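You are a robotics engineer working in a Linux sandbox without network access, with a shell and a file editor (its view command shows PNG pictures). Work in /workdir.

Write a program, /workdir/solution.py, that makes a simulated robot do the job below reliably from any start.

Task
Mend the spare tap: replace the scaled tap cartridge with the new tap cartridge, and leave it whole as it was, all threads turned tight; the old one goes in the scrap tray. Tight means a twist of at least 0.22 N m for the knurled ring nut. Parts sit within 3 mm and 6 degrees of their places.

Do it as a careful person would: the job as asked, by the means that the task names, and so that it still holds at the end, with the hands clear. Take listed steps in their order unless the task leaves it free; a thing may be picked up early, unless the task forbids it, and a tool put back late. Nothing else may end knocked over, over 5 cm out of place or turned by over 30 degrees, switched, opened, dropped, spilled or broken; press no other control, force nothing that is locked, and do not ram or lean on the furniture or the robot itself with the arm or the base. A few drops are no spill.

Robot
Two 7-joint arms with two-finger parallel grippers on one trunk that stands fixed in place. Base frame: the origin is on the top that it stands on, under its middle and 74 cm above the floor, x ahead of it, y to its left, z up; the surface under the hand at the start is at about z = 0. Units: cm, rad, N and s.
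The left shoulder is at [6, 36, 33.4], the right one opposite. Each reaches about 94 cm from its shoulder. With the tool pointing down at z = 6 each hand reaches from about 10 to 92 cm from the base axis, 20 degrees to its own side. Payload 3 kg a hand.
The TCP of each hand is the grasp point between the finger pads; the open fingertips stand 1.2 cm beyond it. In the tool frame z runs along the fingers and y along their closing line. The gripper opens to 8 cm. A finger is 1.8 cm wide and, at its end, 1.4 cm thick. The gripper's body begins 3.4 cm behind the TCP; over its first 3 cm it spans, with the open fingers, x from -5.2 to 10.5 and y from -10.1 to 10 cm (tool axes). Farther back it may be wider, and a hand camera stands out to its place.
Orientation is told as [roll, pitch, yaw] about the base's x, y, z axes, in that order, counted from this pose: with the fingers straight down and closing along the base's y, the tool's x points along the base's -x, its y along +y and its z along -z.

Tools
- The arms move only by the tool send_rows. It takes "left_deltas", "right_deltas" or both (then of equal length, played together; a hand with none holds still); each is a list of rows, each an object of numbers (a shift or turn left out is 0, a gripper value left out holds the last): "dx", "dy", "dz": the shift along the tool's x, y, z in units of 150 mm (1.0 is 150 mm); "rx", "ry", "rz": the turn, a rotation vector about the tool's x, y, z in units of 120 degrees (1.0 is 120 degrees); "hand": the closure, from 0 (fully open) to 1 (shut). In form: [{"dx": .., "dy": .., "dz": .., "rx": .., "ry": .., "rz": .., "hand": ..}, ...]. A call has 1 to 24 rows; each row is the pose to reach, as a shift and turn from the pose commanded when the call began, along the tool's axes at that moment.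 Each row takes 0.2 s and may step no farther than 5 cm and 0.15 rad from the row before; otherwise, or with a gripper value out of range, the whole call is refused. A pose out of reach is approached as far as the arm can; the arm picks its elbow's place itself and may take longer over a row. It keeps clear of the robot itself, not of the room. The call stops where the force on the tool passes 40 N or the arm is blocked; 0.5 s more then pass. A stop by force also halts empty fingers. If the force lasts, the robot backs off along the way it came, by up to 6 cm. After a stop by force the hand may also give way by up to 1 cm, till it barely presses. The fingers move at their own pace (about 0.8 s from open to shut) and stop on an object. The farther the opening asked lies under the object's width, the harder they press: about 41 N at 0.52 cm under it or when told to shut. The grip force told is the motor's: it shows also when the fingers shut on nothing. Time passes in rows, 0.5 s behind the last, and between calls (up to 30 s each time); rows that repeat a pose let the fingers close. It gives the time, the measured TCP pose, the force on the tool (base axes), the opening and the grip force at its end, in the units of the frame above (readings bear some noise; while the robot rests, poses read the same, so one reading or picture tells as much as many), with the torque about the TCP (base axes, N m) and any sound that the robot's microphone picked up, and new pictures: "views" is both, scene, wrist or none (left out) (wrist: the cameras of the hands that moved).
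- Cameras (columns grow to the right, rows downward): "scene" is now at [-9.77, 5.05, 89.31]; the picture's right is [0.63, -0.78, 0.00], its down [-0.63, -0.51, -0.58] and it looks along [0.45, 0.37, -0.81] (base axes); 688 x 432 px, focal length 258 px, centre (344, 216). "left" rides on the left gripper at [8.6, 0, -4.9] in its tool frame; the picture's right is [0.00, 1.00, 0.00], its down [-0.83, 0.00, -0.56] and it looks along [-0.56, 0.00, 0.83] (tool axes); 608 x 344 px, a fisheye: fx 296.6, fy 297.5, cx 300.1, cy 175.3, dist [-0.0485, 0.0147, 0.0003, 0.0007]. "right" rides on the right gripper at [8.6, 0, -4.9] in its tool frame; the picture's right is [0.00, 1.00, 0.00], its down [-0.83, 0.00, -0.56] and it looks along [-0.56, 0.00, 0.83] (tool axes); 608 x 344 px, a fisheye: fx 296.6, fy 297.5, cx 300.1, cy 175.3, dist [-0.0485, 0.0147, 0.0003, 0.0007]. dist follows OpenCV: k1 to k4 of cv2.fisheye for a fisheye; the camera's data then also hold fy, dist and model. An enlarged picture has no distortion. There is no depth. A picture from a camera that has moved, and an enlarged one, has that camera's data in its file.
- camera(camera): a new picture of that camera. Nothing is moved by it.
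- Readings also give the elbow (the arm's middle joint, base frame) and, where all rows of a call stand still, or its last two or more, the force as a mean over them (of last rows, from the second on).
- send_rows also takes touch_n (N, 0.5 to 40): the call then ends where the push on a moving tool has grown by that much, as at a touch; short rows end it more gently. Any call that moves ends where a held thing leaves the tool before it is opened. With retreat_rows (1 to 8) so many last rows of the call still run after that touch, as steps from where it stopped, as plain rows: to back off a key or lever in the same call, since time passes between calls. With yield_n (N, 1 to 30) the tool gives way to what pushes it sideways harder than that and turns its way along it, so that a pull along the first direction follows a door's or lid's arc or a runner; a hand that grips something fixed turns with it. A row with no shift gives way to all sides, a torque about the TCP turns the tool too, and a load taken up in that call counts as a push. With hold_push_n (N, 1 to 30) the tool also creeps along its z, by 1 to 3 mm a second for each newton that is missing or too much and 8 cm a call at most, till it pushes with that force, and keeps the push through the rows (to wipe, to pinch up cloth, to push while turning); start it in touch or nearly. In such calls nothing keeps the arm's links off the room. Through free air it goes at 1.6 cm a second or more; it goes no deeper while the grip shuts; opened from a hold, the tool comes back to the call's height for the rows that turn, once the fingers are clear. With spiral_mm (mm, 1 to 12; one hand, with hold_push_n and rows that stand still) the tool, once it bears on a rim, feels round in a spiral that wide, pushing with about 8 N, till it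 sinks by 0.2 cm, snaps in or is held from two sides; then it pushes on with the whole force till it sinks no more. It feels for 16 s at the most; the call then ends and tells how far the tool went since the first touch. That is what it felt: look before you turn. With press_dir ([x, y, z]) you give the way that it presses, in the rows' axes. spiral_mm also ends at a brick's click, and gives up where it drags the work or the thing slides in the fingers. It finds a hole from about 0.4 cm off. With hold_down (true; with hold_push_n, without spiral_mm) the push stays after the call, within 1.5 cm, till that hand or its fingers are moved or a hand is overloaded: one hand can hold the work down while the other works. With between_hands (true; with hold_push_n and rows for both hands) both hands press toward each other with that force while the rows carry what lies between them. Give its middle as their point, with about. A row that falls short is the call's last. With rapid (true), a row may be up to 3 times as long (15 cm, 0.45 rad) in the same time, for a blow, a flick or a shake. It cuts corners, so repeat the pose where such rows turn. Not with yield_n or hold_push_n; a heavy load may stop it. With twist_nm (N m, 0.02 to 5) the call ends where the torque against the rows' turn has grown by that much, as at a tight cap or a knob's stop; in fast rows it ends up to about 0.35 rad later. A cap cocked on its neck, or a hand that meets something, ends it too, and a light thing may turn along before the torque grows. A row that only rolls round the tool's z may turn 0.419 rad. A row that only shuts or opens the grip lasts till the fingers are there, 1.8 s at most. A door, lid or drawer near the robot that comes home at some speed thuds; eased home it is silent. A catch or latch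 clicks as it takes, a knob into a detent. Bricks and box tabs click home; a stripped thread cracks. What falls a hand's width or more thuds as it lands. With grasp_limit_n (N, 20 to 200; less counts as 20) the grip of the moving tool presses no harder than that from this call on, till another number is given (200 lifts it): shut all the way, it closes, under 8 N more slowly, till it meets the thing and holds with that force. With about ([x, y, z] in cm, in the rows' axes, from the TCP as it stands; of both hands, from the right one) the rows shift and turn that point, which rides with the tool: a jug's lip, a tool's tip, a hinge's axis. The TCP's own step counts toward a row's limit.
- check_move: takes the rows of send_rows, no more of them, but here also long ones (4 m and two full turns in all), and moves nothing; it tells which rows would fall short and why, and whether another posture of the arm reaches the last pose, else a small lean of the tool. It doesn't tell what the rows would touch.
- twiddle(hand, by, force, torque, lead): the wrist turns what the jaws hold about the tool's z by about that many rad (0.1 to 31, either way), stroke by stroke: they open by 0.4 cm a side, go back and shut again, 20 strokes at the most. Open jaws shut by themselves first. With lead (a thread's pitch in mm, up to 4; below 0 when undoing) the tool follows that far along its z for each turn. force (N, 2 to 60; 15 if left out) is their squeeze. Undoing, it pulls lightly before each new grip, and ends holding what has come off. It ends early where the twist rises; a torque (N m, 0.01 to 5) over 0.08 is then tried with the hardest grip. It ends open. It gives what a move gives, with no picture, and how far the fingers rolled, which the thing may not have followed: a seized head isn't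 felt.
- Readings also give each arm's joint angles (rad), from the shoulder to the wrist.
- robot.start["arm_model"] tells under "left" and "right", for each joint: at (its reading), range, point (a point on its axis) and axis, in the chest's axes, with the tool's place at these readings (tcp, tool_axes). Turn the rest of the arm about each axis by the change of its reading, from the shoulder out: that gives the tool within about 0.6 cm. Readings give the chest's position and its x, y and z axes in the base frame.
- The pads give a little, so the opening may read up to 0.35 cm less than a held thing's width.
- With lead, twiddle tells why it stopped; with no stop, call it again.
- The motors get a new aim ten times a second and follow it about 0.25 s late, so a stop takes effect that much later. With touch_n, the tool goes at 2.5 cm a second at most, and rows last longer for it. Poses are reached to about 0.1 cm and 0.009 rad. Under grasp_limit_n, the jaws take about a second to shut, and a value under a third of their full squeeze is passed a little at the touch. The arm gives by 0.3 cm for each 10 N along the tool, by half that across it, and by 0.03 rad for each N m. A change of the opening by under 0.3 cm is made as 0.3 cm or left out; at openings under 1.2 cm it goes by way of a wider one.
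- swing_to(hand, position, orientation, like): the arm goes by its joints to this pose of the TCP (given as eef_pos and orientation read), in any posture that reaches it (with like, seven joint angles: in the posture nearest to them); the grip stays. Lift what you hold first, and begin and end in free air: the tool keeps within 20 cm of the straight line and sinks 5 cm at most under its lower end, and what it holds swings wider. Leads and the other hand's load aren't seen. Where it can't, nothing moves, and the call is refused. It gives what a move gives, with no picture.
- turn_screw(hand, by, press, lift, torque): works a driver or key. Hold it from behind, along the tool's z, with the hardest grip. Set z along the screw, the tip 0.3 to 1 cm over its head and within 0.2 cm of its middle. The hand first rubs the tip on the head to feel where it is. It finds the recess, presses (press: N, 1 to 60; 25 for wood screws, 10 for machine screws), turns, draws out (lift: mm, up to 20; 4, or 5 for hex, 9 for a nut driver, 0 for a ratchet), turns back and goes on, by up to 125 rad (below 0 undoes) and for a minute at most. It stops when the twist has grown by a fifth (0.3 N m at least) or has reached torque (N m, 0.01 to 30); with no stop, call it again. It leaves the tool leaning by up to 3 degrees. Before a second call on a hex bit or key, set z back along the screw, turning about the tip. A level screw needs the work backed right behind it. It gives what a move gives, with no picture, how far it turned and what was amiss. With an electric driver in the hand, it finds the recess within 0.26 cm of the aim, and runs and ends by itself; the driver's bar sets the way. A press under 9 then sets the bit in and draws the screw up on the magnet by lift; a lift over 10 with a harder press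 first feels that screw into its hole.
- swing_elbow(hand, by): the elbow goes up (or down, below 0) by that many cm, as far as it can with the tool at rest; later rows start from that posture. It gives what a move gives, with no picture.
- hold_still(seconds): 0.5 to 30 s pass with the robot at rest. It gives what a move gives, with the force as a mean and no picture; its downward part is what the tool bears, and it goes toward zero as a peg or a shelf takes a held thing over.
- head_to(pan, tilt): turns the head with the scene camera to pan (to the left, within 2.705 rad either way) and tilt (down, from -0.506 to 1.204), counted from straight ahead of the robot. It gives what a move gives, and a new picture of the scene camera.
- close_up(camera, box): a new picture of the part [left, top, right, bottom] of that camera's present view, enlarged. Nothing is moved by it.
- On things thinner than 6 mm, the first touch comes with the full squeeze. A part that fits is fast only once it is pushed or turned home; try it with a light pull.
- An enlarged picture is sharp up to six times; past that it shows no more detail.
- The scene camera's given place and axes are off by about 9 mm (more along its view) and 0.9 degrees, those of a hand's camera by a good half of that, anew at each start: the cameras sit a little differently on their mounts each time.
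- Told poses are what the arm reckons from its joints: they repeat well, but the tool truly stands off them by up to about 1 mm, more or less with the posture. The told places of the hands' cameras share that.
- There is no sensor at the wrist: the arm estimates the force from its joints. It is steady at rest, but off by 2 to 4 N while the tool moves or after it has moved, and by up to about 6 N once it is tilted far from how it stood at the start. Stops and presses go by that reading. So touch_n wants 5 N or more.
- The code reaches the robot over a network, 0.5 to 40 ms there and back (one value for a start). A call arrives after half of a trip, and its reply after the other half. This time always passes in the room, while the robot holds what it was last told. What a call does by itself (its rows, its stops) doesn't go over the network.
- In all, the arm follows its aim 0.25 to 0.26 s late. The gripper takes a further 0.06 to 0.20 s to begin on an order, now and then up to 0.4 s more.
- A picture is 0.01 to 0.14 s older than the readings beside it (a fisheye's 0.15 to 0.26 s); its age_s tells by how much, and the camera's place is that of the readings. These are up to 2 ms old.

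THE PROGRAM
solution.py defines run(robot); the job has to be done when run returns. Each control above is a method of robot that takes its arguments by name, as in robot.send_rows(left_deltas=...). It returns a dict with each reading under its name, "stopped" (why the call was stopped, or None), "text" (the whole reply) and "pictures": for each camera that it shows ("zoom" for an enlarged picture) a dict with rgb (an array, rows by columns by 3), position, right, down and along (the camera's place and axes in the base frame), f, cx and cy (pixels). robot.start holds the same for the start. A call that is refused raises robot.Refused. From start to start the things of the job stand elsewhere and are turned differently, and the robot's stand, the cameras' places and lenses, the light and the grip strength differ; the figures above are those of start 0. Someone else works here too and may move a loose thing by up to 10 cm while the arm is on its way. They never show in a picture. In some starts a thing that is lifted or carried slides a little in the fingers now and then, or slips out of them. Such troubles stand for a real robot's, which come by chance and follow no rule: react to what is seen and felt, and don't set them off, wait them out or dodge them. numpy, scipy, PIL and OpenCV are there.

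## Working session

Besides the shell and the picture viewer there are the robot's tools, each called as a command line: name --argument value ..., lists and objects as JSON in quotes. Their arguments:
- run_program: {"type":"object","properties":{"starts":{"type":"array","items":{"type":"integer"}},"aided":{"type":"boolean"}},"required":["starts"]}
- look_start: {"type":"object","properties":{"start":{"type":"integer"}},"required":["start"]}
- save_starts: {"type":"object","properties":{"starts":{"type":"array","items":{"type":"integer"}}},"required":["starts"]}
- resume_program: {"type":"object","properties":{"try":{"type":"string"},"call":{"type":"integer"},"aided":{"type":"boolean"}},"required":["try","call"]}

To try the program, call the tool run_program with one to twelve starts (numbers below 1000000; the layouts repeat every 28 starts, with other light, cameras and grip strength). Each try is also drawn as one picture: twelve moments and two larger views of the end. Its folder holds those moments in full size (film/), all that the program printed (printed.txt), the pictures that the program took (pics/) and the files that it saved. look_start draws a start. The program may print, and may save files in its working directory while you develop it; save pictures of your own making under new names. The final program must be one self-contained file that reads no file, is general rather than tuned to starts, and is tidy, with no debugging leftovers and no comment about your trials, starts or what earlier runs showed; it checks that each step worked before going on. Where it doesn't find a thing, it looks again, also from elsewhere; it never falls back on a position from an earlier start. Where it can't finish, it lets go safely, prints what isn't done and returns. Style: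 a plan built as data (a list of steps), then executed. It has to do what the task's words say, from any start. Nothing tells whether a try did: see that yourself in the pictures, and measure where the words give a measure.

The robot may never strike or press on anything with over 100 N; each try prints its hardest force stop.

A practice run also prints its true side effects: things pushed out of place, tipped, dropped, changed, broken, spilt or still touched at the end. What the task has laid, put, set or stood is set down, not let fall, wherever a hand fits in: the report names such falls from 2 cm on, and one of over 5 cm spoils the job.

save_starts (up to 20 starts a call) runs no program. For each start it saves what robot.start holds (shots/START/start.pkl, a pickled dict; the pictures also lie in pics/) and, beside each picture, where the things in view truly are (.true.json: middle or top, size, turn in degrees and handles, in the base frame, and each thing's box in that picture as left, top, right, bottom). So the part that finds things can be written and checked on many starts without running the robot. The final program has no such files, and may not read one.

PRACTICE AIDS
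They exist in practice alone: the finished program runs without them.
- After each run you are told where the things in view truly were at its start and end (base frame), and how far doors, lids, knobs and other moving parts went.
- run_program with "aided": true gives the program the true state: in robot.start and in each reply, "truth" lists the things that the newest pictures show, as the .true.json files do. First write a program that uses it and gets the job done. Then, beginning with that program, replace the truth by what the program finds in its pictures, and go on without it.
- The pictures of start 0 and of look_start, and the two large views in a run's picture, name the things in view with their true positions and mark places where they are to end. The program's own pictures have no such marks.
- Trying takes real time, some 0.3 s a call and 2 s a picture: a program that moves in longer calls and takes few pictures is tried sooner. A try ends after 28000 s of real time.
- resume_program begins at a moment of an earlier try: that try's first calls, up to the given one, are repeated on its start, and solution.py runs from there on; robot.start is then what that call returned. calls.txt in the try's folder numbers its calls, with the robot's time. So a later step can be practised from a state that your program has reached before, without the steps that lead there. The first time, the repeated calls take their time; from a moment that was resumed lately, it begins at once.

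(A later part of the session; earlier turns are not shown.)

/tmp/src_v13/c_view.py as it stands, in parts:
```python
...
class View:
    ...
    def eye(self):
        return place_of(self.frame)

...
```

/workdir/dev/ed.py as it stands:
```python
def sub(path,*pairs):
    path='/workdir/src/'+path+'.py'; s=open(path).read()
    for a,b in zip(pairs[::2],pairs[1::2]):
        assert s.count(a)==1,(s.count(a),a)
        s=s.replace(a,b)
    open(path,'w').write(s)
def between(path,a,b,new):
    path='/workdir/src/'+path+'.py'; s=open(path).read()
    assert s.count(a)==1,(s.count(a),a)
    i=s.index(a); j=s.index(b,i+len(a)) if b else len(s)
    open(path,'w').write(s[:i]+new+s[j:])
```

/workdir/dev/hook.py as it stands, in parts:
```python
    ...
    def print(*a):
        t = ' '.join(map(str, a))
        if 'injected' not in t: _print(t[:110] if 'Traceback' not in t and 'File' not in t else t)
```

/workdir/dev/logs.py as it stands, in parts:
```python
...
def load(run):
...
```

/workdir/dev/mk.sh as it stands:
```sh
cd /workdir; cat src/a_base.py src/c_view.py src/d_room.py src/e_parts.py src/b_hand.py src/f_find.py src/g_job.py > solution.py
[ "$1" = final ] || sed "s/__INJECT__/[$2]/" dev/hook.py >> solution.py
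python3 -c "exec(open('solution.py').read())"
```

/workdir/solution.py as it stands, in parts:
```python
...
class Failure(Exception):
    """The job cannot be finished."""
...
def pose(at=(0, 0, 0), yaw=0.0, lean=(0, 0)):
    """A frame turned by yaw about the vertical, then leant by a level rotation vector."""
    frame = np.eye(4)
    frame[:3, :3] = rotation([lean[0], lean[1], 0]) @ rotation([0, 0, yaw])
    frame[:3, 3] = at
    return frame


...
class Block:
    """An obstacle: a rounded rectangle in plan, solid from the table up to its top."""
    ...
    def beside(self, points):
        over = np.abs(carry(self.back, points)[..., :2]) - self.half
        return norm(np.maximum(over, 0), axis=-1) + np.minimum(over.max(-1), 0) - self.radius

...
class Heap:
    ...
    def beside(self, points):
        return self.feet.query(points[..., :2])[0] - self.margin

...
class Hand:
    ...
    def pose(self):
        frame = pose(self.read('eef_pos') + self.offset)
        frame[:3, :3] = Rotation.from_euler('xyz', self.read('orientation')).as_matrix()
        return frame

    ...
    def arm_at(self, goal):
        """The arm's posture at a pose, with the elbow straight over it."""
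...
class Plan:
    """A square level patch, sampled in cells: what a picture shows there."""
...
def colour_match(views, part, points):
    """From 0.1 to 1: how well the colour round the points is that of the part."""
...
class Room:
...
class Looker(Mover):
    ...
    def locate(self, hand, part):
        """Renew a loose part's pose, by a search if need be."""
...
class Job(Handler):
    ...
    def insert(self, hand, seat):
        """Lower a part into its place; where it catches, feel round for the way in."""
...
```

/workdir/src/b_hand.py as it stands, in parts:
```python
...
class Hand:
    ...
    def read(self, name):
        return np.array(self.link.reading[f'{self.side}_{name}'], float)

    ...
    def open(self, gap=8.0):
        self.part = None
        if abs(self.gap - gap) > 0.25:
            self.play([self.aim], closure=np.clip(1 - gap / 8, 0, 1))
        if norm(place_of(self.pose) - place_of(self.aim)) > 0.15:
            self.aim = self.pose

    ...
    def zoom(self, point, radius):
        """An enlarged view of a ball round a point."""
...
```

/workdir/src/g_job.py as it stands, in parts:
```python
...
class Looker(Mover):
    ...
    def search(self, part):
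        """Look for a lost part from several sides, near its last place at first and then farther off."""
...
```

resume_program --try "044_start139" --call 141 --aided true

```text
start 139: the program ran to its end; ended at 210 s after 11 calls; force stops 0; side effects: none; picture: runs/045_start139/film.png
truly, at the start (base frame, cm): new tap cartridge middle [22.6, 35.4, 4.2], turned 108.0 degrees; tap handle middle [30.5, 28.9, 15.0], turned -90.0 degrees; dome cover middle [30.5, 25.5, 12.3], turned -90.0 degrees; scrap tray top [12.5, 14.2, 0.4], turned 4.0 degrees; filter housing middle [34.1, 69.0, 6.9], turned -90.0 degrees; filter housing middle [25.3, 69.0, 6.9], turned -90.0 degrees; pump unit middle [47.5, -9.5, 7.6], turned -90.0 degrees; filter housing middle [16.5, 69.0, 6.9], turned -90.0 degrees; leaflet middle [52.0, 33.0, 13.3], turned -79.0 degrees; turned pump stand middle [47.5, -9.5, 5.0], turned -90.0 degrees; soap flask middle [38.5, -11.5, 5.6], turned -90.0 degrees
truly, at the end (base frame, cm): new tap cartridge middle [22.6, 35.4, 4.2], turned 108.0 degrees; tap handle middle [29.0, 10.4, 1.7], turned 30.0 degrees; knurled ring nut middle [69.4, -14.2, 2.2], turned -169.0 degrees; dome cover middle [24.5, 13.4, 1.1], turned 179.0 degrees; scaled tap cartridge middle [30.3, 25.5, 10.8], turned -90.0 degrees; scrap tray top [12.5, 14.2, 0.4], turned 4.0 degrees; pump unit middle [47.5, -9.5, 7.6], turned -90.0 degrees; soap flask middle [38.5, -11.5, 5.6], turned -90.0 degrees; brush pot middle [23.5, -3.0, 2.4], turned -90.0 degrees; turned pump stand middle [47.5, -9.5, 5.0], turned -90.0 degrees; pump collar middle [30.0, -13.0, 1.0], turned -90.0 degrees; pump head middle [22.0, -13.8, 1.1], turned -90.0 degrees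; leaflet middle [52.0, 33.0, 13.3], turned -79.0 degrees; scrap tray middle [12.5, 14.2, 1.1], turned 4.0 degrees; caddy base middle [35.6, -29.5, 2.7], turned -90.0 degrees; rail bow middle [47.4, -31.0, 7.5], turned -90.0 degrees
'new tap cartridge', None), ('tap handle', None), ('dome cover', None), ('scaled tap cartridge', None), ('scrap tray', [12.5, 14.2, 0.4]), ('pump unit', None), ('soap flask', None), ('brush pot', None), ('turned pump stand', None), ('pump collar', None), ('pump head', None), ('leaflet', None), ('scrap tray', None), ('caddy base', None), ('rail bow', None), ('filter housing', None)]
head -0.5 197.7 [36.69, 7.63, 18.93] [('new tap cartridge', None), ('tap handle', None), ('dome cover', None), ('scaled tap cartridge', None), ('scrap tray', [12.5, 14.2, 0.4]), ('pump unit', None), ('soap flask', None), ('brush pot', None), ('turned pump stand', None), ('pump collar', None), ('pump head', None), ('leaflet', None), ('scrap tray', None), ('caddy base', None), ('rail bow', None), ('filter housing', None)]
head 0.8 199.6 [36.69, 7.63, 18.93] [('new tap cartridge', None), ('tap handle', None), ('dome cover', None), ('scaled tap cartridge', None), ('scrap tray', [12.5, 14.2, 0.4]), ('pump unit', None), ('soap flask', None), ('brush pot', None), ('turned pump stand', None), ('pump collar', None), ('pump head', None), ('leaflet', None), ('scrap tray', None), ('caddy base', None), ('rail bow', None), ('filter housing', None)]
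head 2.6 201.9 [36.69, 7.63, 18.93] [('new tap cartridge', None), ('tap handle', None), ('dome cover', None), ('scaled tap cartridge', None), ('scrap tray', [12.5, 14.2, 0.4]), ('pump unit', None), ('soap flask', None), ('brush pot', None), ('turned pump stand', None), ('pump collar', None), ('pump head', None), ('leaflet', None), ('scrap tray', None), ('caddy base', None), ('rail bow', None), ('filter housing', None)]
head -2.6 206.4 [36.7, 7.63, 18.93] [('new tap cartridge', None), ('tap handle', None), ('dome cover', None), ('scaled tap cartridge', None), ('scrap tray', [12.5, 14.2, 0.4]), ('pump unit', None), ('soap flask', None), ('brush pot', None), ('turned pump stand', None), ('pump collar', None), ('pump head', None), ('leaflet', None), ('scrap tray', None), ('caddy base', None), ('rail bow', None), ('filter housing', None)]
head 1.6 210.2 [36.7, 7.63, 18.93] [('new tap cartridge', None), ('tap handle', None), ('dome cover', None), ('scaled tap cartridge', None), ('scrap tray', [12.5, 14.2, 0.4]), ('pump unit', None), ('soap flask', None), ('brush pot', None), ('turned pump stand', None), ('pump collar', None), ('pump head', None), ('leaflet', None), ('scrap tray', None), ('caddy base', None), ('rail bow', None), ('filter housing', None)]
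```

```bash
cd /workdir; cp /tmp/final_v13.py solution.py
```

```text
(no output)
```

```bash
cd /workdir; for d in runs/0[34]*; do f=$d/printed.txt; [ -f $f ] || continue; b=$(grep -c "arm was blocked\|passed its limit" $f); m=$(grep -ci "miss " $f); e=$(grep -c "The tap is mended" $f); n=$(wc -l < $d/calls.txt); s=$(grep -ci "search" $f); if [ $b -gt 0 -o $s -gt 0 -o $n -gt 480 ]; then echo "$(basename $d) blocked=$b search=$s ok=$e calls=$n"; fi; done | column -c 200; cat dev/hook.py | head -90
```

```text
# ======== development hooks
import pickle, hashlib, traceback, time, functools
LOG, EV, T0, STACK, CUR = [], [], time.time(), [], {}
np.set_printoptions(precision=2, suppress=True, linewidth=200)
_call = Link.call
def _logged(self, name, **a):
    r = _call(self, name, **a)
    rec = {k: v for k, v in r.items() if k != 'pictures'}
    rec['pictures'] = {k: dict({a_: b for a_, b in p.items() if a_ != 'rgb'}, md5=hashlib.md5(np.ascontiguousarray(p['rgb']).tobytes()).hexdigest()) for k, p in (r.get('pictures') or {}).items()}
    LOG.append(dict(n=len(LOG) + 1, name=name, args=a, tag='/'.join(STACK), reply=rec, real=time.time() - T0, state=_state()))
    return r
Link.call = _logged
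def _state():
    j = CUR.get('job')
    if j is None or not hasattr(j, 'room'): return None
    return dict(tap=j.room.tap, tray=j.room.tray, loose={p.name: f for p, f in j.room.loose.items()}, mounted=[p.name for p in j.room.mounted], last={p.name: f for p, f in j.room.last.items()},
                hands={h.side: dict(aim=h.aim, pose=h.pose, gap=h.gap, mount=h.mount, cast=h.cast, part=h.part and h.part.name, load=h.load) for h in j.hands})
def _wrap(name):
    f = getattr(Job, name)
    @functools.wraps(f)
    def g(self, *a, **k):
        CUR['job'] = self; STACK.append(name + ''.join(':' + (x.name if isinstance(x, Part) else x.side) for x in a if isinstance(x, (Part, Hand)))); n0 = len(LOG); f0 = len(FITS); t = time.process_time(); err = None
        res = None
        try:
            res = f(self, *a, **k); return res
        except Exception as e: err = repr(e); raise
        finally:
            EV.append(dict(name=STACK[-1], path='/'.join(STACK), n0=n0, n=len(LOG), cpu=time.process_time() - t, err=err, state=_state(), clock=self.right.link.reading['clock'], res=res if isinstance(res, (float, bool, np.ndarray)) else None, fits=FITS[f0:])); STACK.pop()
    setattr(Job, name, g)
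FITS = []
_refine = refine
def refine(*a, **k):
    r = _refine(*a, **k); FITS.append(round(float(r[1]), 2)); return r
for _n in [n for c in Job.__mro__[:-1] for n, f in vars(c).items() if callable(f) and n not in ('__init__', 'ranked', 'find_way', 'vantages', 'other', 'leeway', 'grasps', 'attempt', 'drags', 'presses', 'slides')]: _wrap(_n)
PLAN = [s._replace(action=getattr(Job, s.action.__name__)) for s in PLAN]
_run = run
def run(robot):
    try: _run(robot)
    except Exception: print(traceback.format_exc()[-600:])
    print('real', round(time.time() - T0))
    pickle.dump(LOG, open('log.pkl', 'wb')); pickle.dump(EV, open('ev.pkl', 'wb'))
    j = CUR['job']; pickle.dump(dict(bare=j.room.bare, pts=j.room.clutter[0].tree.data if j.room.clutter else None), open('room.pkl', 'wb'))

# ---- injected drops
INJECT = __INJECT__
NAMES={'handle':'tap handle','dome cover':'dome cover','ring nut':'knurled ring nut','new cartridge':'new tap cartridge','scaled cartridge':'scaled tap cartridge'}
def _truth(part):
    for r in LOG[::-1]:
        T = r['reply'].get('truth') or []
        if isinstance(T, dict): T = sum(T.values(), [])
        for t in T:
            if t['name'] == NAMES[part.name]: return f"{t['centre']} t{t['tilt']}"
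_travel = Job.travel
def _inject(self, hand, goal):
    if 'rng' not in CUR:
        CUR['rng'] = np.random.default_rng(int(hashlib.md5(np.ascontiguousarray(self.right.lens['rgb']).tobytes()).hexdigest()[:8], 16)); CUR['done'] = set()
    key = STACK[0] if STACK else ''
    if hand.part and key not in CUR['done'] and 'let_go' not in '/'.join(STACK):
        CUR['done'].add(key); rng = CUR['rng']; modes = [m for m in INJECT if m != 'drag']; mode = modes[rng.integers(len(modes))]
        part = hand.part; way = self.find_way(hand, goal); g = None
        if mode == 'tilt':
            spot = self.table_spot(hand, self.right); g = raised(spot @ inv(hand.load), 9); _travel(self, hand, g)
            for a in (1.5, 1.3, 1.1, 0.9, 0.7):
                t = g @ pitched(a)
                if hand.reaches(t) and clearance(self.room.obstacles(), carry(t, hand.points())) > 1: hand.move(t); break
        else:
            poses = hand.route(way, 2.0); hand.play(poses[:max(1, int(rng.uniform(0.1, 1) * len(poses)))][::1])
        hand.part = None; hand.open(min(hand.gap + 1.5, 8)); hand.shut(); self.link.call('hold_still', seconds=1.0)
        print('INJ', mode, part.name[:6], len(LOG), '->', _truth(part))
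        hand.part = part; CUR['fresh'] = True
        raise Setback('injected')
    return _travel(self, hand, goal)
_take, _drag = Job.take, Job.drag_free
def _dragged(self, part):
    before = _truth(part); n = len(LOG); _drag(self, part)
    rows = [r for r in LOG[n:] if 'hold_push_n' in r['args']]
    d = [np.round(15 * np.linalg.norm([list(r['args'].values())[0][-1][k] for k in ('dx', 'dy', 'dz')]), 1) for r in rows]
    print('DRAG', part.name[:6], n, before, '->', _truth(part), d)
def _forced(self, part, choices):
    if CUR.pop('fresh', None) and 'drag' in INJECT:
        self.search(part); self.inspect(part); self.drag_free(part)
    return _take(self, part, choices)
Job.drag_free = _dragged
if INJECT:
    Job.travel = _inject; Job.take = _forced
    PLAN = PLAN[:1] + [Step('new', Job.take_off, [NEW])] + [s._replace(title=s.parts[0].name[:6]) for s in PLAN[1:5]]
    _attempt = Job.attempt
    def _tolerant(self, step):bash: column: command not found
```

```bash
cd /workdir; cat > /tmp/an.py <<'E'
import glob,os,pickle,re,numpy as np
for d in sorted(glob.glob('runs/0[34]*')):
    if int(d[5:8])<33: continue
    f=d+'/printed.txt'
    if not os.path.exists(f): continue
    t=open(f).read()
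    b=len(re.findall('arm was blocked|passed its limit',t))
    ok='mended' in t
    line=''
    if os.path.exists(d+'/ev.pkl'):
        try: EV=pickle.load(open(d+'/ev.pkl','rb'))
        except Exception as e: continue
        seq=[]
        for e in EV:
            n=e['name']
            if n.startswith('search:') :
                p=n.split(':')[1]; L=e['state']['loose'].get(p)
                seq.append('S(%s %s)'%(p[:3], 'x' if L is None else '%d,%d'%tuple(L[:2,3])))
            elif n.startswith('drag_free'): seq.append('D')
            elif n.startswith('grip:') and seq and seq[-1]!='|': seq.append('|' if not e['err'] else '!')
        line=' '.join(seq)
    if b or line: print(os.path.basename(d), 'blk',b,'ok' if ok else 'FAIL', line[:420])
E
python /tmp/an.py
```

```text
034_start22 blk 0 ok D S(new 26,41) D S(new 26,41) D S(new 26,41) D S(new 26,41) D S(new 26,41) D S(new 26,41) D S(new 26,42) D S(new 27,43) D S(new 26,43) | S(new 8,17) | S(han 16,12) D S(han 10,12) | S(dom 19,5) D | S(dom 34,-1) D D D D D D D D D D D D D D | S(rin 12,21) D S(rin 6,17) | S(sca 21,33) D S(sca 13,32) D D D D D D D D D D D D D D D D D D
034_start24 blk 1 ok S(new 32,42) D S(new 33,43) D S(new 26,46) | S(new 15,-2) | S(han 14,14) | S(han 36,14) | S(han 17,22) | S(han 38,1) | S(han 36,14) | S(han x) S(han 14,-5) | S(dom 22,33) D S(dom 22,29) | S(rin 13,21) D S(rin 13,21) D S(rin 13,21) D S(rin 13,20) | S(rin 39,2) | S(rin 37,4) | S(rin 17,22) ! | S(rin x) S(rin 19,21) | S(rin 16,0) | S(rin 38,1) | S(rin 47,0) | S(sca 16,23) D S(sca 16,24) D S(sca 16,25) D S(sca 16,26) D S
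034_start26 blk 1 ok S(new 35,15) D S(new 37,16) | S(new 35,11) | S(new 40,16) | S(han 20,8) D S(han 12,8) | S(han 17,9) | S(han 18,12) | S(dom 39,38) S(dom 25,7) D S(dom 38,-12) S(dom 31,11) S(dom 31,10) D S(dom 26,9) S(dom 24,7) S(dom 28,11) S(dom 19,20) D S(dom 21,20) S(dom 24,11) S(dom 35,30) S(dom 24,5) S(dom 31,8) S(dom 23,9) S(dom 19,17) S(dom 20,13) S(dom x) S(dom 30,5) S(dom 32,24) S(dom 20,18) S(dom 28,31) S(dom x) S(dom 32,5) 
034_start64 blk 0 ok S(new 14,0) D S(new 14,1) | S(new 14,0) | S(new 17,12) | S(new 10,6) | S(han 12,14) D S(han 12,8) | S(han 27,18) ! ! ! ! D S(han 17,16) ! | S(han 11,22) | S(dom 17,20) D S(dom 19,19) | S(rin 13,6) D | S(rin 13,5) ! ! ! | S(sca 14,1) D S(sca 14,0) | S(sca 11,2) | S(sca 28,16)
034_start73 blk 0 ok S(new 37,9) D S(new 35,13) ! ! | S(new 11,16) ! S(new 11,16) ! | S(new 18,15) | S(new 17,12) | S(han 22,-3) D S(han 21,-5) ! | S(han 16,12) S(han 16,11) | S(han 15,6) ! | S(han 15,6) | S(dom 24,34) D S(dom 22,29) | S(rin 17,23) D S(rin 23,22) D S(rin 19,23) | S(sca 41,13) D S(sca 41,8) D S(sca 39,7) | S(sca 36,5) |
034_start76 blk 0 ok S(new 38,11) D S(new 38,4) | S(han 28,22) D S(han 28,23) D S(han 22,23) | S(dom 9,7) D | S(dom 16,3) | S(rin 18,20) D S(rin 21,21) | S(sca 24,14) D S(sca 24,14) |
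035_start82 blk 0 ok S(rin 13,19) |
035_start92 blk 3 ok S(new 14,3) | S(rin x) S(rin 20,1) S(rin x) S(rin 19,3) |
036_start100 blk 0 FAIL S(han 23,12) ! S(han 22,9) ! ! S(han 22,9) D S(han 13,11) S(han 14,6) D S(han 22,8) S(han 22,8) D S(han 14,6) D S(han 19,5) D S(han 30,-5) S(han 14,6) ! S(han 13,6) S(han 15,6) S(han 21,12) S(han 18,17) S(han 17,14) D S(han 13,10) S(han 19,23) D S(han 16,14) S(han 12,13) S(han 15,17) S(han 15,11) ! S(han 19,23) S(han 21,13) !
036_start98 blk 0 FAIL S(han 24,12) | S(rin x)
037_start100 blk 0 FAIL S(new 28,33) D S(new 26,28) D S(new 22,22) | S(new 16,16) | S(new 18,29) D S(new 13,27) D S(new 8,25) D S(new 7,24) D S(new 5,25) D D S(new 5,25) D S(new 5,25) D S(new 3,22) D S(new 1,18) D S(new 4,12) | S(new 4,21) D S(new 2,23) D D S(new 1,24) D D D
037_start103 blk 0 ok S(rin 40,13) |
037_start107 blk 1 ok S(rin 19,31) ! D S(rin 20,32) D S(rin 20,31) D S(rin 21,32) ! D S(rin 20,33) D S(rin 20,33) D S(rin 19,32) D S(rin 20,31) D S(rin 22,33) D S(rin 20,32) D S(rin 20,32) D S(rin 20,34) D D S(rin 17,29) D S(rin 14,22) |
037_start56 blk 0 ok S(rin 18,25) |
037_start59 blk 0 ok S(han 34,6) |
037_start61 blk 0 ok S(rin 35,35) |
038_start112 blk 0 ok S(rin 17,21) | S(new 32,16) |
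038_start117 blk 0 ok S(dom 36,12) |
038_start118 blk 0 ok S(han 35,25) |
040_start119 blk 0 ok S(han 38,-6) | S(han 36,9) | S(han 8,10) | S(han 14,-5) | S(han 16,17) | S(han 35,-3) | S(han 13,1) ! S(han 11,6) |
042_start119 blk 0 ok S(han 36,8) S(dom 14,5) S(rin 16,23) | S(rin 25,25) | S(rin 15,-11) | S(rin 20,-1) ! S(rin 15,-9) | S(rin x) S(rin 14,-8) | S(rin 21,-7) D S(rin 18,-7) | S(rin 37,14) | S(rin 24,21) | S(rin 14,-7) |
043_start131 blk 0 ok S(new 21,21) | S(han 25,18) | S(han 24,18) | S(han 26,17) | S(han 23,17) | S(dom 17,18) | S(rin 19,21) | S(sca 37,9) S(sca 11,26) D S(sca 18,33) D S(sca 16,30) D S(sca 16,30) D S(sca 16,28) D S(sca 17,29) D S(sca 18,29) D S(sca 16,32) D D D D D D D D D D D D D D D D D D D
043_start132 blk 0 ok S(new 21,37) | S(new 6,4) D S(new 9,4) D S(new 9,2) D S(new 12,-4) | S(new 36,6) | S(han 35,10) | S(han 37,7) | S(han 16,4) | S(han 13,-1) | S(dom 14,5) | S(rin 35,7) | S(sca 35,25) |
043_start133 blk 1 ok S(new 18,11) | S(han 39,14) S(han 33,36) ! ! D S(han 27,39) | S(han 42,-2) | S(dom 24,23) | S(rin 24,18) D S(rin 24,18) | S(rin 39,-7) D S(rin 42,-3) | S(rin x) S(rin 13,-14) | S(sca 21,13) | S(sca 25,22) | S(sca 36,-10) | S(sca 36,-12) | S(sca 40,-9) | S(sca x) S(sca x) S(sca 9,-9) | S(sca 44,3) | S(sca 28,10)
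043_start134 blk 1 ok D S(new 26,42) D S(new 26,42) D S(new 26,42) D S(new 26,42) D S(new 26,42) D S(new 26,42) D S(new 26,42) D S(new 26,42) D S(new 26,42) D S(new 26,42) D S(new 26,42) D S(new 26,41) D S(new 26,41) D S(new 26,42) D S(new 26,41) D S(new 26,41) D S(new 26,41) D S(new 26,41) D S(new 26,41) D S(new 26,41) D S(new 26,41) D S(new 26,41) D S(new 26,41) D S(new 26,41) D S(new 26,41) D S(new 26,41) D S(new 26,41) | S(han 17,14) 
043_start135 blk 0 FAIL S(new 44,30) D S(new 41,36) D S(new 37,43) | S(han 12,18) | S(dom 29,-7) S(dom x) S(dom 48,-15) S(dom 16,23) D S(dom 16,31) D S(dom 20,53) S(dom 21,38) S(dom 22,55) S(dom 4,0) D S(dom -11,18) D D D D D D D D D D D D D D D D D ! |
043_start136 blk 1 ok S(new 11,42) | S(new x) S(new 39,10) | S(han 46,0) | S(han 38,1) | S(dom 40,3) | S(dom 26,32) | S(rin 24,30) | S(sca 31,12) | S(sca 40,5) D S(sca 37,5) D S(sca 40,3) | S(sca 16,-1) ! ! ! | S(sca 13,-2) ! ! ! ! | S(sca 12,2) ! ! | S(sca 6,2) D S(sca 6,1) D S(sca 6,0) S(sca 1,-7) S(sca 6,-5)
043_start137 blk 5 FAIL S(new 16,7) | S(han 20,13) | S(han 18,18) | S(han 13,-1) | S(dom 27,27) S(dom 29,27) S(dom 35,-3) S(dom x) S(dom 39,45) D D D S(dom 25,76) S(dom 24,74) S(dom 42,76) S(dom x) |
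043_start138 blk 0 ok S(new 36,12) | S(new 17,7) | S(new 35,11) | S(han 25,20) D S(han 24,23) | S(dom 27,24) | S(rin 26,23) | S(rin 24,22) | S(rin 10,6) | S(sca 27,18) D S(sca 28,19) | S(sca 26,10)
044_start139 blk 10 FAIL 
```

```bash
cd /workdir; cat > /tmp/an2.py <<'E'
import glob,os,pickle,re,numpy as np
for d in ['035_start92','037_start107','043_start133','043_start134','043_start136','043_start137']:
    L=pickle.load(open(f'runs/{d}/log.pkl','rb'))
    for r in L:
        s=r['reply'].get('stopped')
        if s and re.search('blocked|passed its limit',s):
            side='right' if 'right' in s else 'left'
            R=r['reply']
            print(d,r['n'],r['tag'][-70:],'|',s[:90][15:],R[side+'_eef_pos'],np.round(R[side+'_orientation'],1),'elb',R[side+'_elbow'])
E
python /tmp/an2.py; python - <<'E'
import json,glob,numpy as np
fs=sorted(glob.glob('/workdir/runs/044_start139/pics/*zoom.json'), key=lambda f:int(f.split('/')[-1].split('_')[0]))
out=[]
for f in fs:
    j=json.load(open(f)); p=np.array(j['position']); a=np.array(j['along']); n=int(f.split('/')[-1].split('_')[0])
    if 170<n<700:
        g=p+a*(4-p[2])/a[2]; out.append('%d:(%d,%d)h%d'%(n,g[0],g[1],p[2]))
print(' '.join(out))
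E
grep -n "def sample" -A8 src/c_view.py
```

```text
035_start92 383 ing nut/hold:right:ring nut/take:ring nut/search:ring nut/travel:right | 13 (right hand): the arm was blocked (upper arm on something outside); the  [16.26, -7.94, 26.37] [-0.   0.2  2.3] elb [-2.19, -46.41, 63.31]
035_start92 447 oach:right:ring nut/locate:right:ring nut/search:ring nut/travel:right | 5 (right hand): the arm was blocked (upper arm on something outside); the c [21.88, -0.52, 24.61] [-0.   0.  -2.6] elb [19.5, -44.9, 61.79]
035_start92 483 ut/take:ring nut/pick:left:ring nut/approach:left:ring nut/travel:left | hand): the force on the tool passed its limit at 40 N (the readings are fro [50.1, -9.93, 42.16] [ 0.  -0.   0.4] elb [10.49, -37.29, 65.7]
035_start92 485 ut/take:ring nut/pick:left:ring nut/approach:left:ring nut/travel:left | 1 (left hand): the arm was blocked (arm near the other arm); the commanded  [38.89, 23.84, 36.36] [-1.1  1.  -2.6] elb [9.31, 28.39, 65.01]
037_start107 415 d:right:ring nut/take:ring nut/pick:right:ring nut/grip:right:ring nut | 7 (right hand): the force on the tool passed its limit at 40 N (the reading [21.26, 32.38, 2.7] [-0.   0.   2.4] elb [18.5, -8.5, 45.91]
043_start133 593 take_off:ring nut/hold:right:ring nut/take:ring nut/drag_free:ring nut | 4 (left hand): the force on the tool passed its limit at 40 N (the readings [24.02, 17.63, 3.8] [ 0.   0.5 -1.9] elb [12.0, 24.21, 63.31]
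043_start133 691 take_off:ring nut/hold:right:ring nut/take:ring nut/drag_free:ring nut | 16 (right hand): the force on the tool passed its limit at 40 N (the readin [42.35, -3.27, 3.58] [-0.   0.1  2.7] elb [24.78, -25.91, 58.11]
043_start133 1118 set_aside:left:right/set_down:left/search:scaled cartridge/travel:left | 10 (left hand): the arm was blocked (arm near the other arm); the commanded [14.69, -15.7, 25.37] [-0.  -0.   2.2] elb [8.7, 27.2, 64.68]
043_start134 75 ge/hold:right:new cartridge/take:new cartridge/drag_free:new cartridge | 2 (left hand): the force on the tool passed its limit at 40 N (the readings [27.7, 45.18, 6.51] [-0.1  0.8  1.5] elb [15.01, 45.29, 63.4]
043_start134 78 come_free | 2 (left hand): the force on the tool passed its limit at 40 N (the readings [27.65, 45.73, 7.07] [-0.1  0.8  1.5] elb [14.61, 45.08, 63.6]
043_start136 181 ew cartridge/hold:right:new cartridge/set_aside:left:right/travel:left | 16 (left hand): the force on the tool passed its limit at 45 N (the reading [13.38, 43.51, 39.6] [-0.4  0.4  0.5] elb [-17.1, 21.79, 51.6]
043_start137 969 e:dome cover/pick:left:dome cover/approach:left:dome cover/travel:left | 5 (left hand): the force on the tool passed its limit at 40 N (the readings [23.63, 75.22, 13.28] [-0.  -0.2 -1.4] elb [12.8, 46.09, 63.7]
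043_start137 975 e:dome cover/pick:left:dome cover/approach:left:dome cover/travel:left | 24 (left hand): the force on the tool passed its limit at 42 N (the reading [24.71, 76.45, 11.35] [-0.1  0.6  1.4] elb [20.21, 50.51, 59.0]
043_start137 981 e:dome cover/pick:left:dome cover/approach:left:dome cover/travel:left | 3 (left hand): the force on the tool passed its limit at 49 N (the readings [24.51, 77.36, 13.34] [-0.1  0.5  1.5] elb [19.18, 49.7, 60.0]
043_start137 1078 e:dome cover/pick:left:dome cover/approach:left:dome cover/travel:left | 18 (left hand): the force on the tool passed its limit at 49 N (the reading [42.11, 73.4, 14.5] [ 0.1 -0.1  0.9] elb [15.5, 46.5, 62.81]
043_start137 1084 e:dome cover/pick:left:dome cover/approach:left:dome cover/travel:left | 4 (left hand): the force on the tool passed its limit at 40 N (the readings [42.18, 73.84, 14.52] [ 0.  -0.1  1.1] elb [15.68, 46.89, 62.58]
176:(36,7)h33 182:(36,7)h29 187:(36,7)h33 193:(22,7)h29 198:(22,7)h33 204:(22,7)h33 209:(36,-10)h33 215:(36,-10)h33 221:(36,-10)h29 227:(43,-15)h18 232:(36,7)h33 237:(36,7)h33 243:(36,7)h33 248:(22,7)h33 253:(22,7)h33 259:(22,7)h29 264:(36,-10)h29 271:(36,-10)h33 276:(36,-10)h33 291:(42,-10)h33 296:(42,-10)h29 301:(42,-10)h33 307:(28,-10)h33 312:(28,-10)h29 317:(28,-10)h29 323:(42,-28)h29 328:(42,-28)h33 333:(42,-28)h33 339:(42,7)h33 344:(42,7)h33 350:(42,7)h33 356:(28,-28)h33 368:(42,-10)h33 373:(42,-10)h33 380:(42,-10)h29 385:(28,-10)h29 391:(28,-10)h33 398:(35,-15)h21 403:(42,-10)h29 409:(42,-10)h29 414:(42,-10)h29 420:(28,-10)h33 425:(28,-10)h33 432:(28,-10)h29 437:(42,-28)h29 443:(42,-28)h29 449:(42,-28)h33 454:(42,7)h29 459:(42,7)h29 464:(42,7)h29 470:(28,-28)h29 476:(28,-28)h33 486:(31,24)h31 506:(38,-14)h33 511:(38,-14)h33 517:(38,-14)h29 523:(39,-11)h18 528:(38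,-14)h33 534:(38,-14)h29 540:(38,-14)h33 546:(40,-14)h21 551:(38,-14)h33 557:(38,-14)h33 562:(38,-14)h29 569:(24,-14)h29 577:(24,-14)h33 587:(24,-14)h33 599:(38,-32)h33 604:(38,-32)h33 611:(38,-32)h29 617:(38,3)h33 622:(38,3)h33 627:(38,3)h33 663:(38,-14)h33 668:(38,-14)h29 674:(38,-14)h33 680:(24,-14)h29 692:(24,-14)h33
26:def sample(image, pixels):
27-    """The image's values at pixels of any array shape; zero outside it."""
28-    flat = np.asarray(pixels, np.float32).reshape(-1, 2)
29-    padded = np.resize(flat, (len(flat) // 2048 + 1, 2048, 2))
30-    values = cv2.remap(image, padded, None, cv2.INTER_LINEAR).reshape(-1, *image.shape[2:])
31-    return values[:len(flat)].reshape(*pixels.shape[:-1], *image.shape[2:])
32-
33-
34-class View:
```

```bash
cd /workdir; python - <<'E'
import json,glob,numpy as np
fs=sorted([f for f in glob.glob('runs/044_start139/pics/*.json') if not f.split('/')[-1].startswith('000')], key=lambda f:int(f.split('/')[-1].split('_')[0]))
calls=[l.split()[3] for l in open('runs/044_start139/calls.txt')]
k=0; pos={}
for i,c in enumerate(calls):
    if c in('camera','close_up'):
        j=json.load(open(fs[k])); k+=1
        p=np.array(j['position']); a=np.array(j['along']); g=p+a*(4-p[2])/a[2]; pos[i]='(%d,%d)eye(%d,%d,%d)'%(g[0],g[1],*p)
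print(k,len(fs))
for i in range(len(calls)-1):
    if calls[i]==calls[i+1]=='hold_still':
        b=[j for j in pos if j<i][-2:]
        print(i, calls[max(b)+1:i], [pos[j] for j in b])
E
python - <<'E'
import json,glob,numpy as np
P=[]
for f in glob.glob('/workdir/shots/*/pics/*scene*.true.json'):
    T=json.load(open(f)); T=T if isinstance(T,list) else T.get('things',T)
    for t in T:
        if isinstance(t,dict) and t.get('name')=='dome cover': P.append(t.get('centre') or t.get('middle'))
P=np.array(P); print(len(P),P.min(0),P.max(0))
E
```

```text
205 205
141 ['check_move', 'check_move', 'send_rows'] ['(25,28)eye(38,21,25)', '(34,24)eye(22,27,22)']
320 ['check_move', 'swing_elbow', 'check_move', 'send_rows'] ['(42,7)eye(34,12,33)', '(28,-28)eye(19,-28,33)']
579 ['check_move', 'check_move', 'send_rows'] ['(38,3)eye(34,-4,33)', '(38,3)eye(30,8,33)']
585 ['check_move', 'check_move', 'send_rows', 'hold_still', 'hold_still', 'check_move', 'swing_elbow', 'check_move', 'send_rows'] ['(38,3)eye(34,-4,33)', '(38,3)eye(30,8,33)']
591 ['check_move', 'check_move', 'send_rows', 'hold_still', 'hold_still', 'check_move', 'swing_elbow', 'check_move', 'send_rows', 'hold_still', 'hold_still', 'check_move', 'swing_elbow', 'check_move', 'send_rows'] ['(38,3)eye(34,-4,33)', '(38,3)eye(30,8,33)']
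597 ['check_move', 'check_move', 'send_rows', 'hold_still', 'hold_still', 'check_move', 'swing_elbow', 'check_move', 'send_rows', 'hold_still', 'hold_still', 'check_move', 'swing_elbow', 'check_move', 'send_rows', 'hold_still', 'hold_still', 'check_move', 'swing_elbow', 'check_move', 'send_rows'] ['(38,3)eye(34,-4,33)', '(38,3)eye(30,8,33)']
603 ['check_move', 'check_move', 'send_rows', 'hold_still', 'hold_still', 'check_move', 'swing_elbow', 'check_move', 'send_rows', 'hold_still', 'hold_still', 'check_move', 'swing_elbow', 'check_move', 'send_rows', 'hold_still', 'hold_still', 'check_move', 'swing_elbow', 'check_move', 'send_rows', 'hold_still', 'hold_still', 'check_move', 'swing_elbow', 'check_move', 'send_rows'] ['(38,3)eye(34,-4,33)', '(38,3)eye(30,8,33)']
686 ['check_move', 'check_move', 'send_rows'] ['(38,3)eye(38,-13,29)', '(38,3)eye(21,3,29)']
892 ['check_move', 'check_move', 'send_rows'] ['(24,-50)eye(24,-41,33)', '(24,-50)eye(16,-54,33)']
909 ['check_move', 'swing_elbow', 'send_rows', 'send_rows', 'swing_to'] ['(38,-14)eye(47,-29,29)', '(38,-14)eye(23,-5,29)']
1033 ['check_move', 'swing_elbow', 'send_rows', 'send_rows', 'swing_to'] ['(24,-32)eye(42,-32,29)', '(24,-32)eye(15,-32,33)']
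1139 ['check_move', 'swing_elbow', 'check_move', 'send_rows'] ['(38,3)eye(30,0,33)', '(24,-32)eye(15,-32,33)']
1232 ['check_move', 'swing_elbow', 'send_rows', 'send_rows', 'swing_to'] ['(24,-32)eye(42,-32,29)', '(24,-32)eye(15,-32,33)']
1291 ['check_move', 'swing_elbow', 'check_move', 'send_rows'] ['(38,-32)eye(30,-27,33)', '(38,-32)eye(43,-39,33)']
29 [30.5 20.5 12.3] [35.5 35.5 12.3]
```

```bash
cd /workdir; python - <<'E'
import sys; sys.path.insert(0,'dev')
from ed import sub
sub('g_job', '''    def miss(self, part):
''', '''    def surveyed(self, points):
        """Whether points lie where the survey shows what is in the way; farther off, the hands do not go."""
        return Block(pose((28, 23, 0)), (32, 43), 0, 0).beside(points) < 0

    def miss(self, part):
''')
sub('g_job', '''        """Renew a loose part's pose, by a search if need be."""
''', '''        """Renew a loose part's pose, by a search if need be. Tells whether it was where it was thought to be."""
''')
sub('g_job', '''            room.loose[part] = frame

    def inspect(self, part):
        """Look at a loose part from close by."""
''', '''            room.loose[part] = frame
        return frame is not None

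    def inspect(self, part):
        """Look at a loose part from close by; search on until such a look bears out what was found."""
''')
sub('g_job', '''                return self.locate(hand, part)
''', '''                return self.locate(hand, part) or self.inspect(part)
''')
sub('g_job', '''                if len(views) < 2 and hand.arm_at(pose(centre)).stretch < 1.15:
''', '''                if len(views) < 2 and room.surveyed(centre) and hand.arm_at(pose(centre)).stretch < 1.15:
''')
sub('f_find', '''    weight = colour_match(views, part, middles) * vacant
''', '''    weight = colour_match(views, part, middles) * vacant * room.surveyed(middles)
''')
sub('b_hand', '''    PATIENCE = 1800     # calls, after which the job is given up
''', '''    PATIENCE = 1800     # calls, after which the job is given up
    BUMPS = 3           # and likewise, times that an arm has met the room
''')
sub('b_hand', '''        self.calls = 0
''', '''        self.calls = self.bumps = 0
''')
sub('b_hand', '''reply['text']))
        return reply
''', '''reply['text']))
        if 'on something outside' in str(reply.get('stopped')):
            self.bumps += 1
            if self.bumps == self.BUMPS:
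                raise Failure('an arm keeps meeting the room')
        return reply
''')
E
sh dev/mk.sh final; python dev/lint.py; diff /tmp/final_v13.py solution.py
python - <<'E'
import glob,pickle,re,collections
C=collections.Counter()
for f in glob.glob('/workdir/runs/0[34]*/printed.txt'):
    for m in re.findall(r'blocked \(([^)]*)\)',open(f).read()): C[(m,f.split('/')[3])]+=1
print(C)
E
python - <<'E'
exec(open('/workdir/solution.py').read())
r=Room.__new__(Room)
print(r.surveyed(np.array([37,7,4.])), r.surveyed(np.array([23,-29,4.])), r.surveyed(Plan((37,-10,0),13,0.3).points).mean())
E
```

```text
unused __post_init__
1963 lines
626a627
>     BUMPS = 3           # and likewise, times that an arm has met the room
632c633
<         self.calls = 0
---
>         self.calls = self.bumps = 0
644a646,649
>         if 'on something outside' in str(reply.get('stopped')):
>             self.bumps += 1
>             if self.bumps == self.BUMPS:
>                 raise Failure('an arm keeps meeting the room')
1057c1062
<     weight = colour_match(views, part, middles) * vacant
---
>     weight = colour_match(views, part, middles) * vacant * room.surveyed(middles)
1108a1114,1117
>     def surveyed(self, points):
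>         """Whether points lie where the survey shows what is in the way; farther off, the hands do not go."""
>         return Block(pose((28, 23, 0)), (32, 43), 0, 0).beside(points) < 0
> 
1367c1376
<         """Renew a loose part's pose, by a search if need be."""
---
>         """Renew a loose part's pose, by a search if need be. Tells whether it was where it was thought to be."""
1373a1383
>         return frame is not None
1376c1386
<         """Look at a loose part from close by."""
---
>         """Look at a loose part from close by; search on until such a look bears out what was found."""
1380c1390
<                 return self.locate(hand, part)
---
>                 return self.locate(hand, part) or self.inspect(part)
1388c1398
<                 if len(views) < 2 and hand.arm_at(pose(centre)).stretch < 1.15:
---
>                 if len(views) < 2 and room.surveyed(centre) and hand.arm_at(pose(centre)).stretch < 1.15:
Counter({('forearm on something outside', '044_start139'): 8, ('upper arm on something outside', '035_start92'): 2, ('arm near the other arm', '035_start92'): 1, ('arm near the other arm', '043_start133'): 1, ('forearm on something o\nDRAG scaled 1767 [15.7, 24.0, 1.7] t90 -> [16.0, 24.9, 1.8] t90 [np.float64(1.5', '034_start24'): 1})
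True False 0.8764044943820225
```

```bash
cd /workdir; python - <<'E'
import json,glob,numpy as np,collections
P=collections.defaultdict(list)
for f in glob.glob('/workdir/shots/*/pics/*.true.json'):
    T=json.load(open(f)); T=T if isinstance(T,list) else T.get('things',T)
    for t in T:
        if isinstance(t,dict) and t.get('name') in('new tap cartridge','scrap tray'): P[t['name']].append(t.get('centre') or t.get('middle') or t.get('top'))
for k,v in P.items(): v=np.array(v); print(k,len(v),v.min(0),v.max(0))
E
cp solution.py /tmp/final_v14.py; cp -r src /tmp/src_v14
```

```text
new tap cartridge 87 [19.6 17.6  4.2] [43.4 59.6  4.2]
scrap tray 99 [12.5  6.8  0.4] [36.3 41.2  1.1]
```

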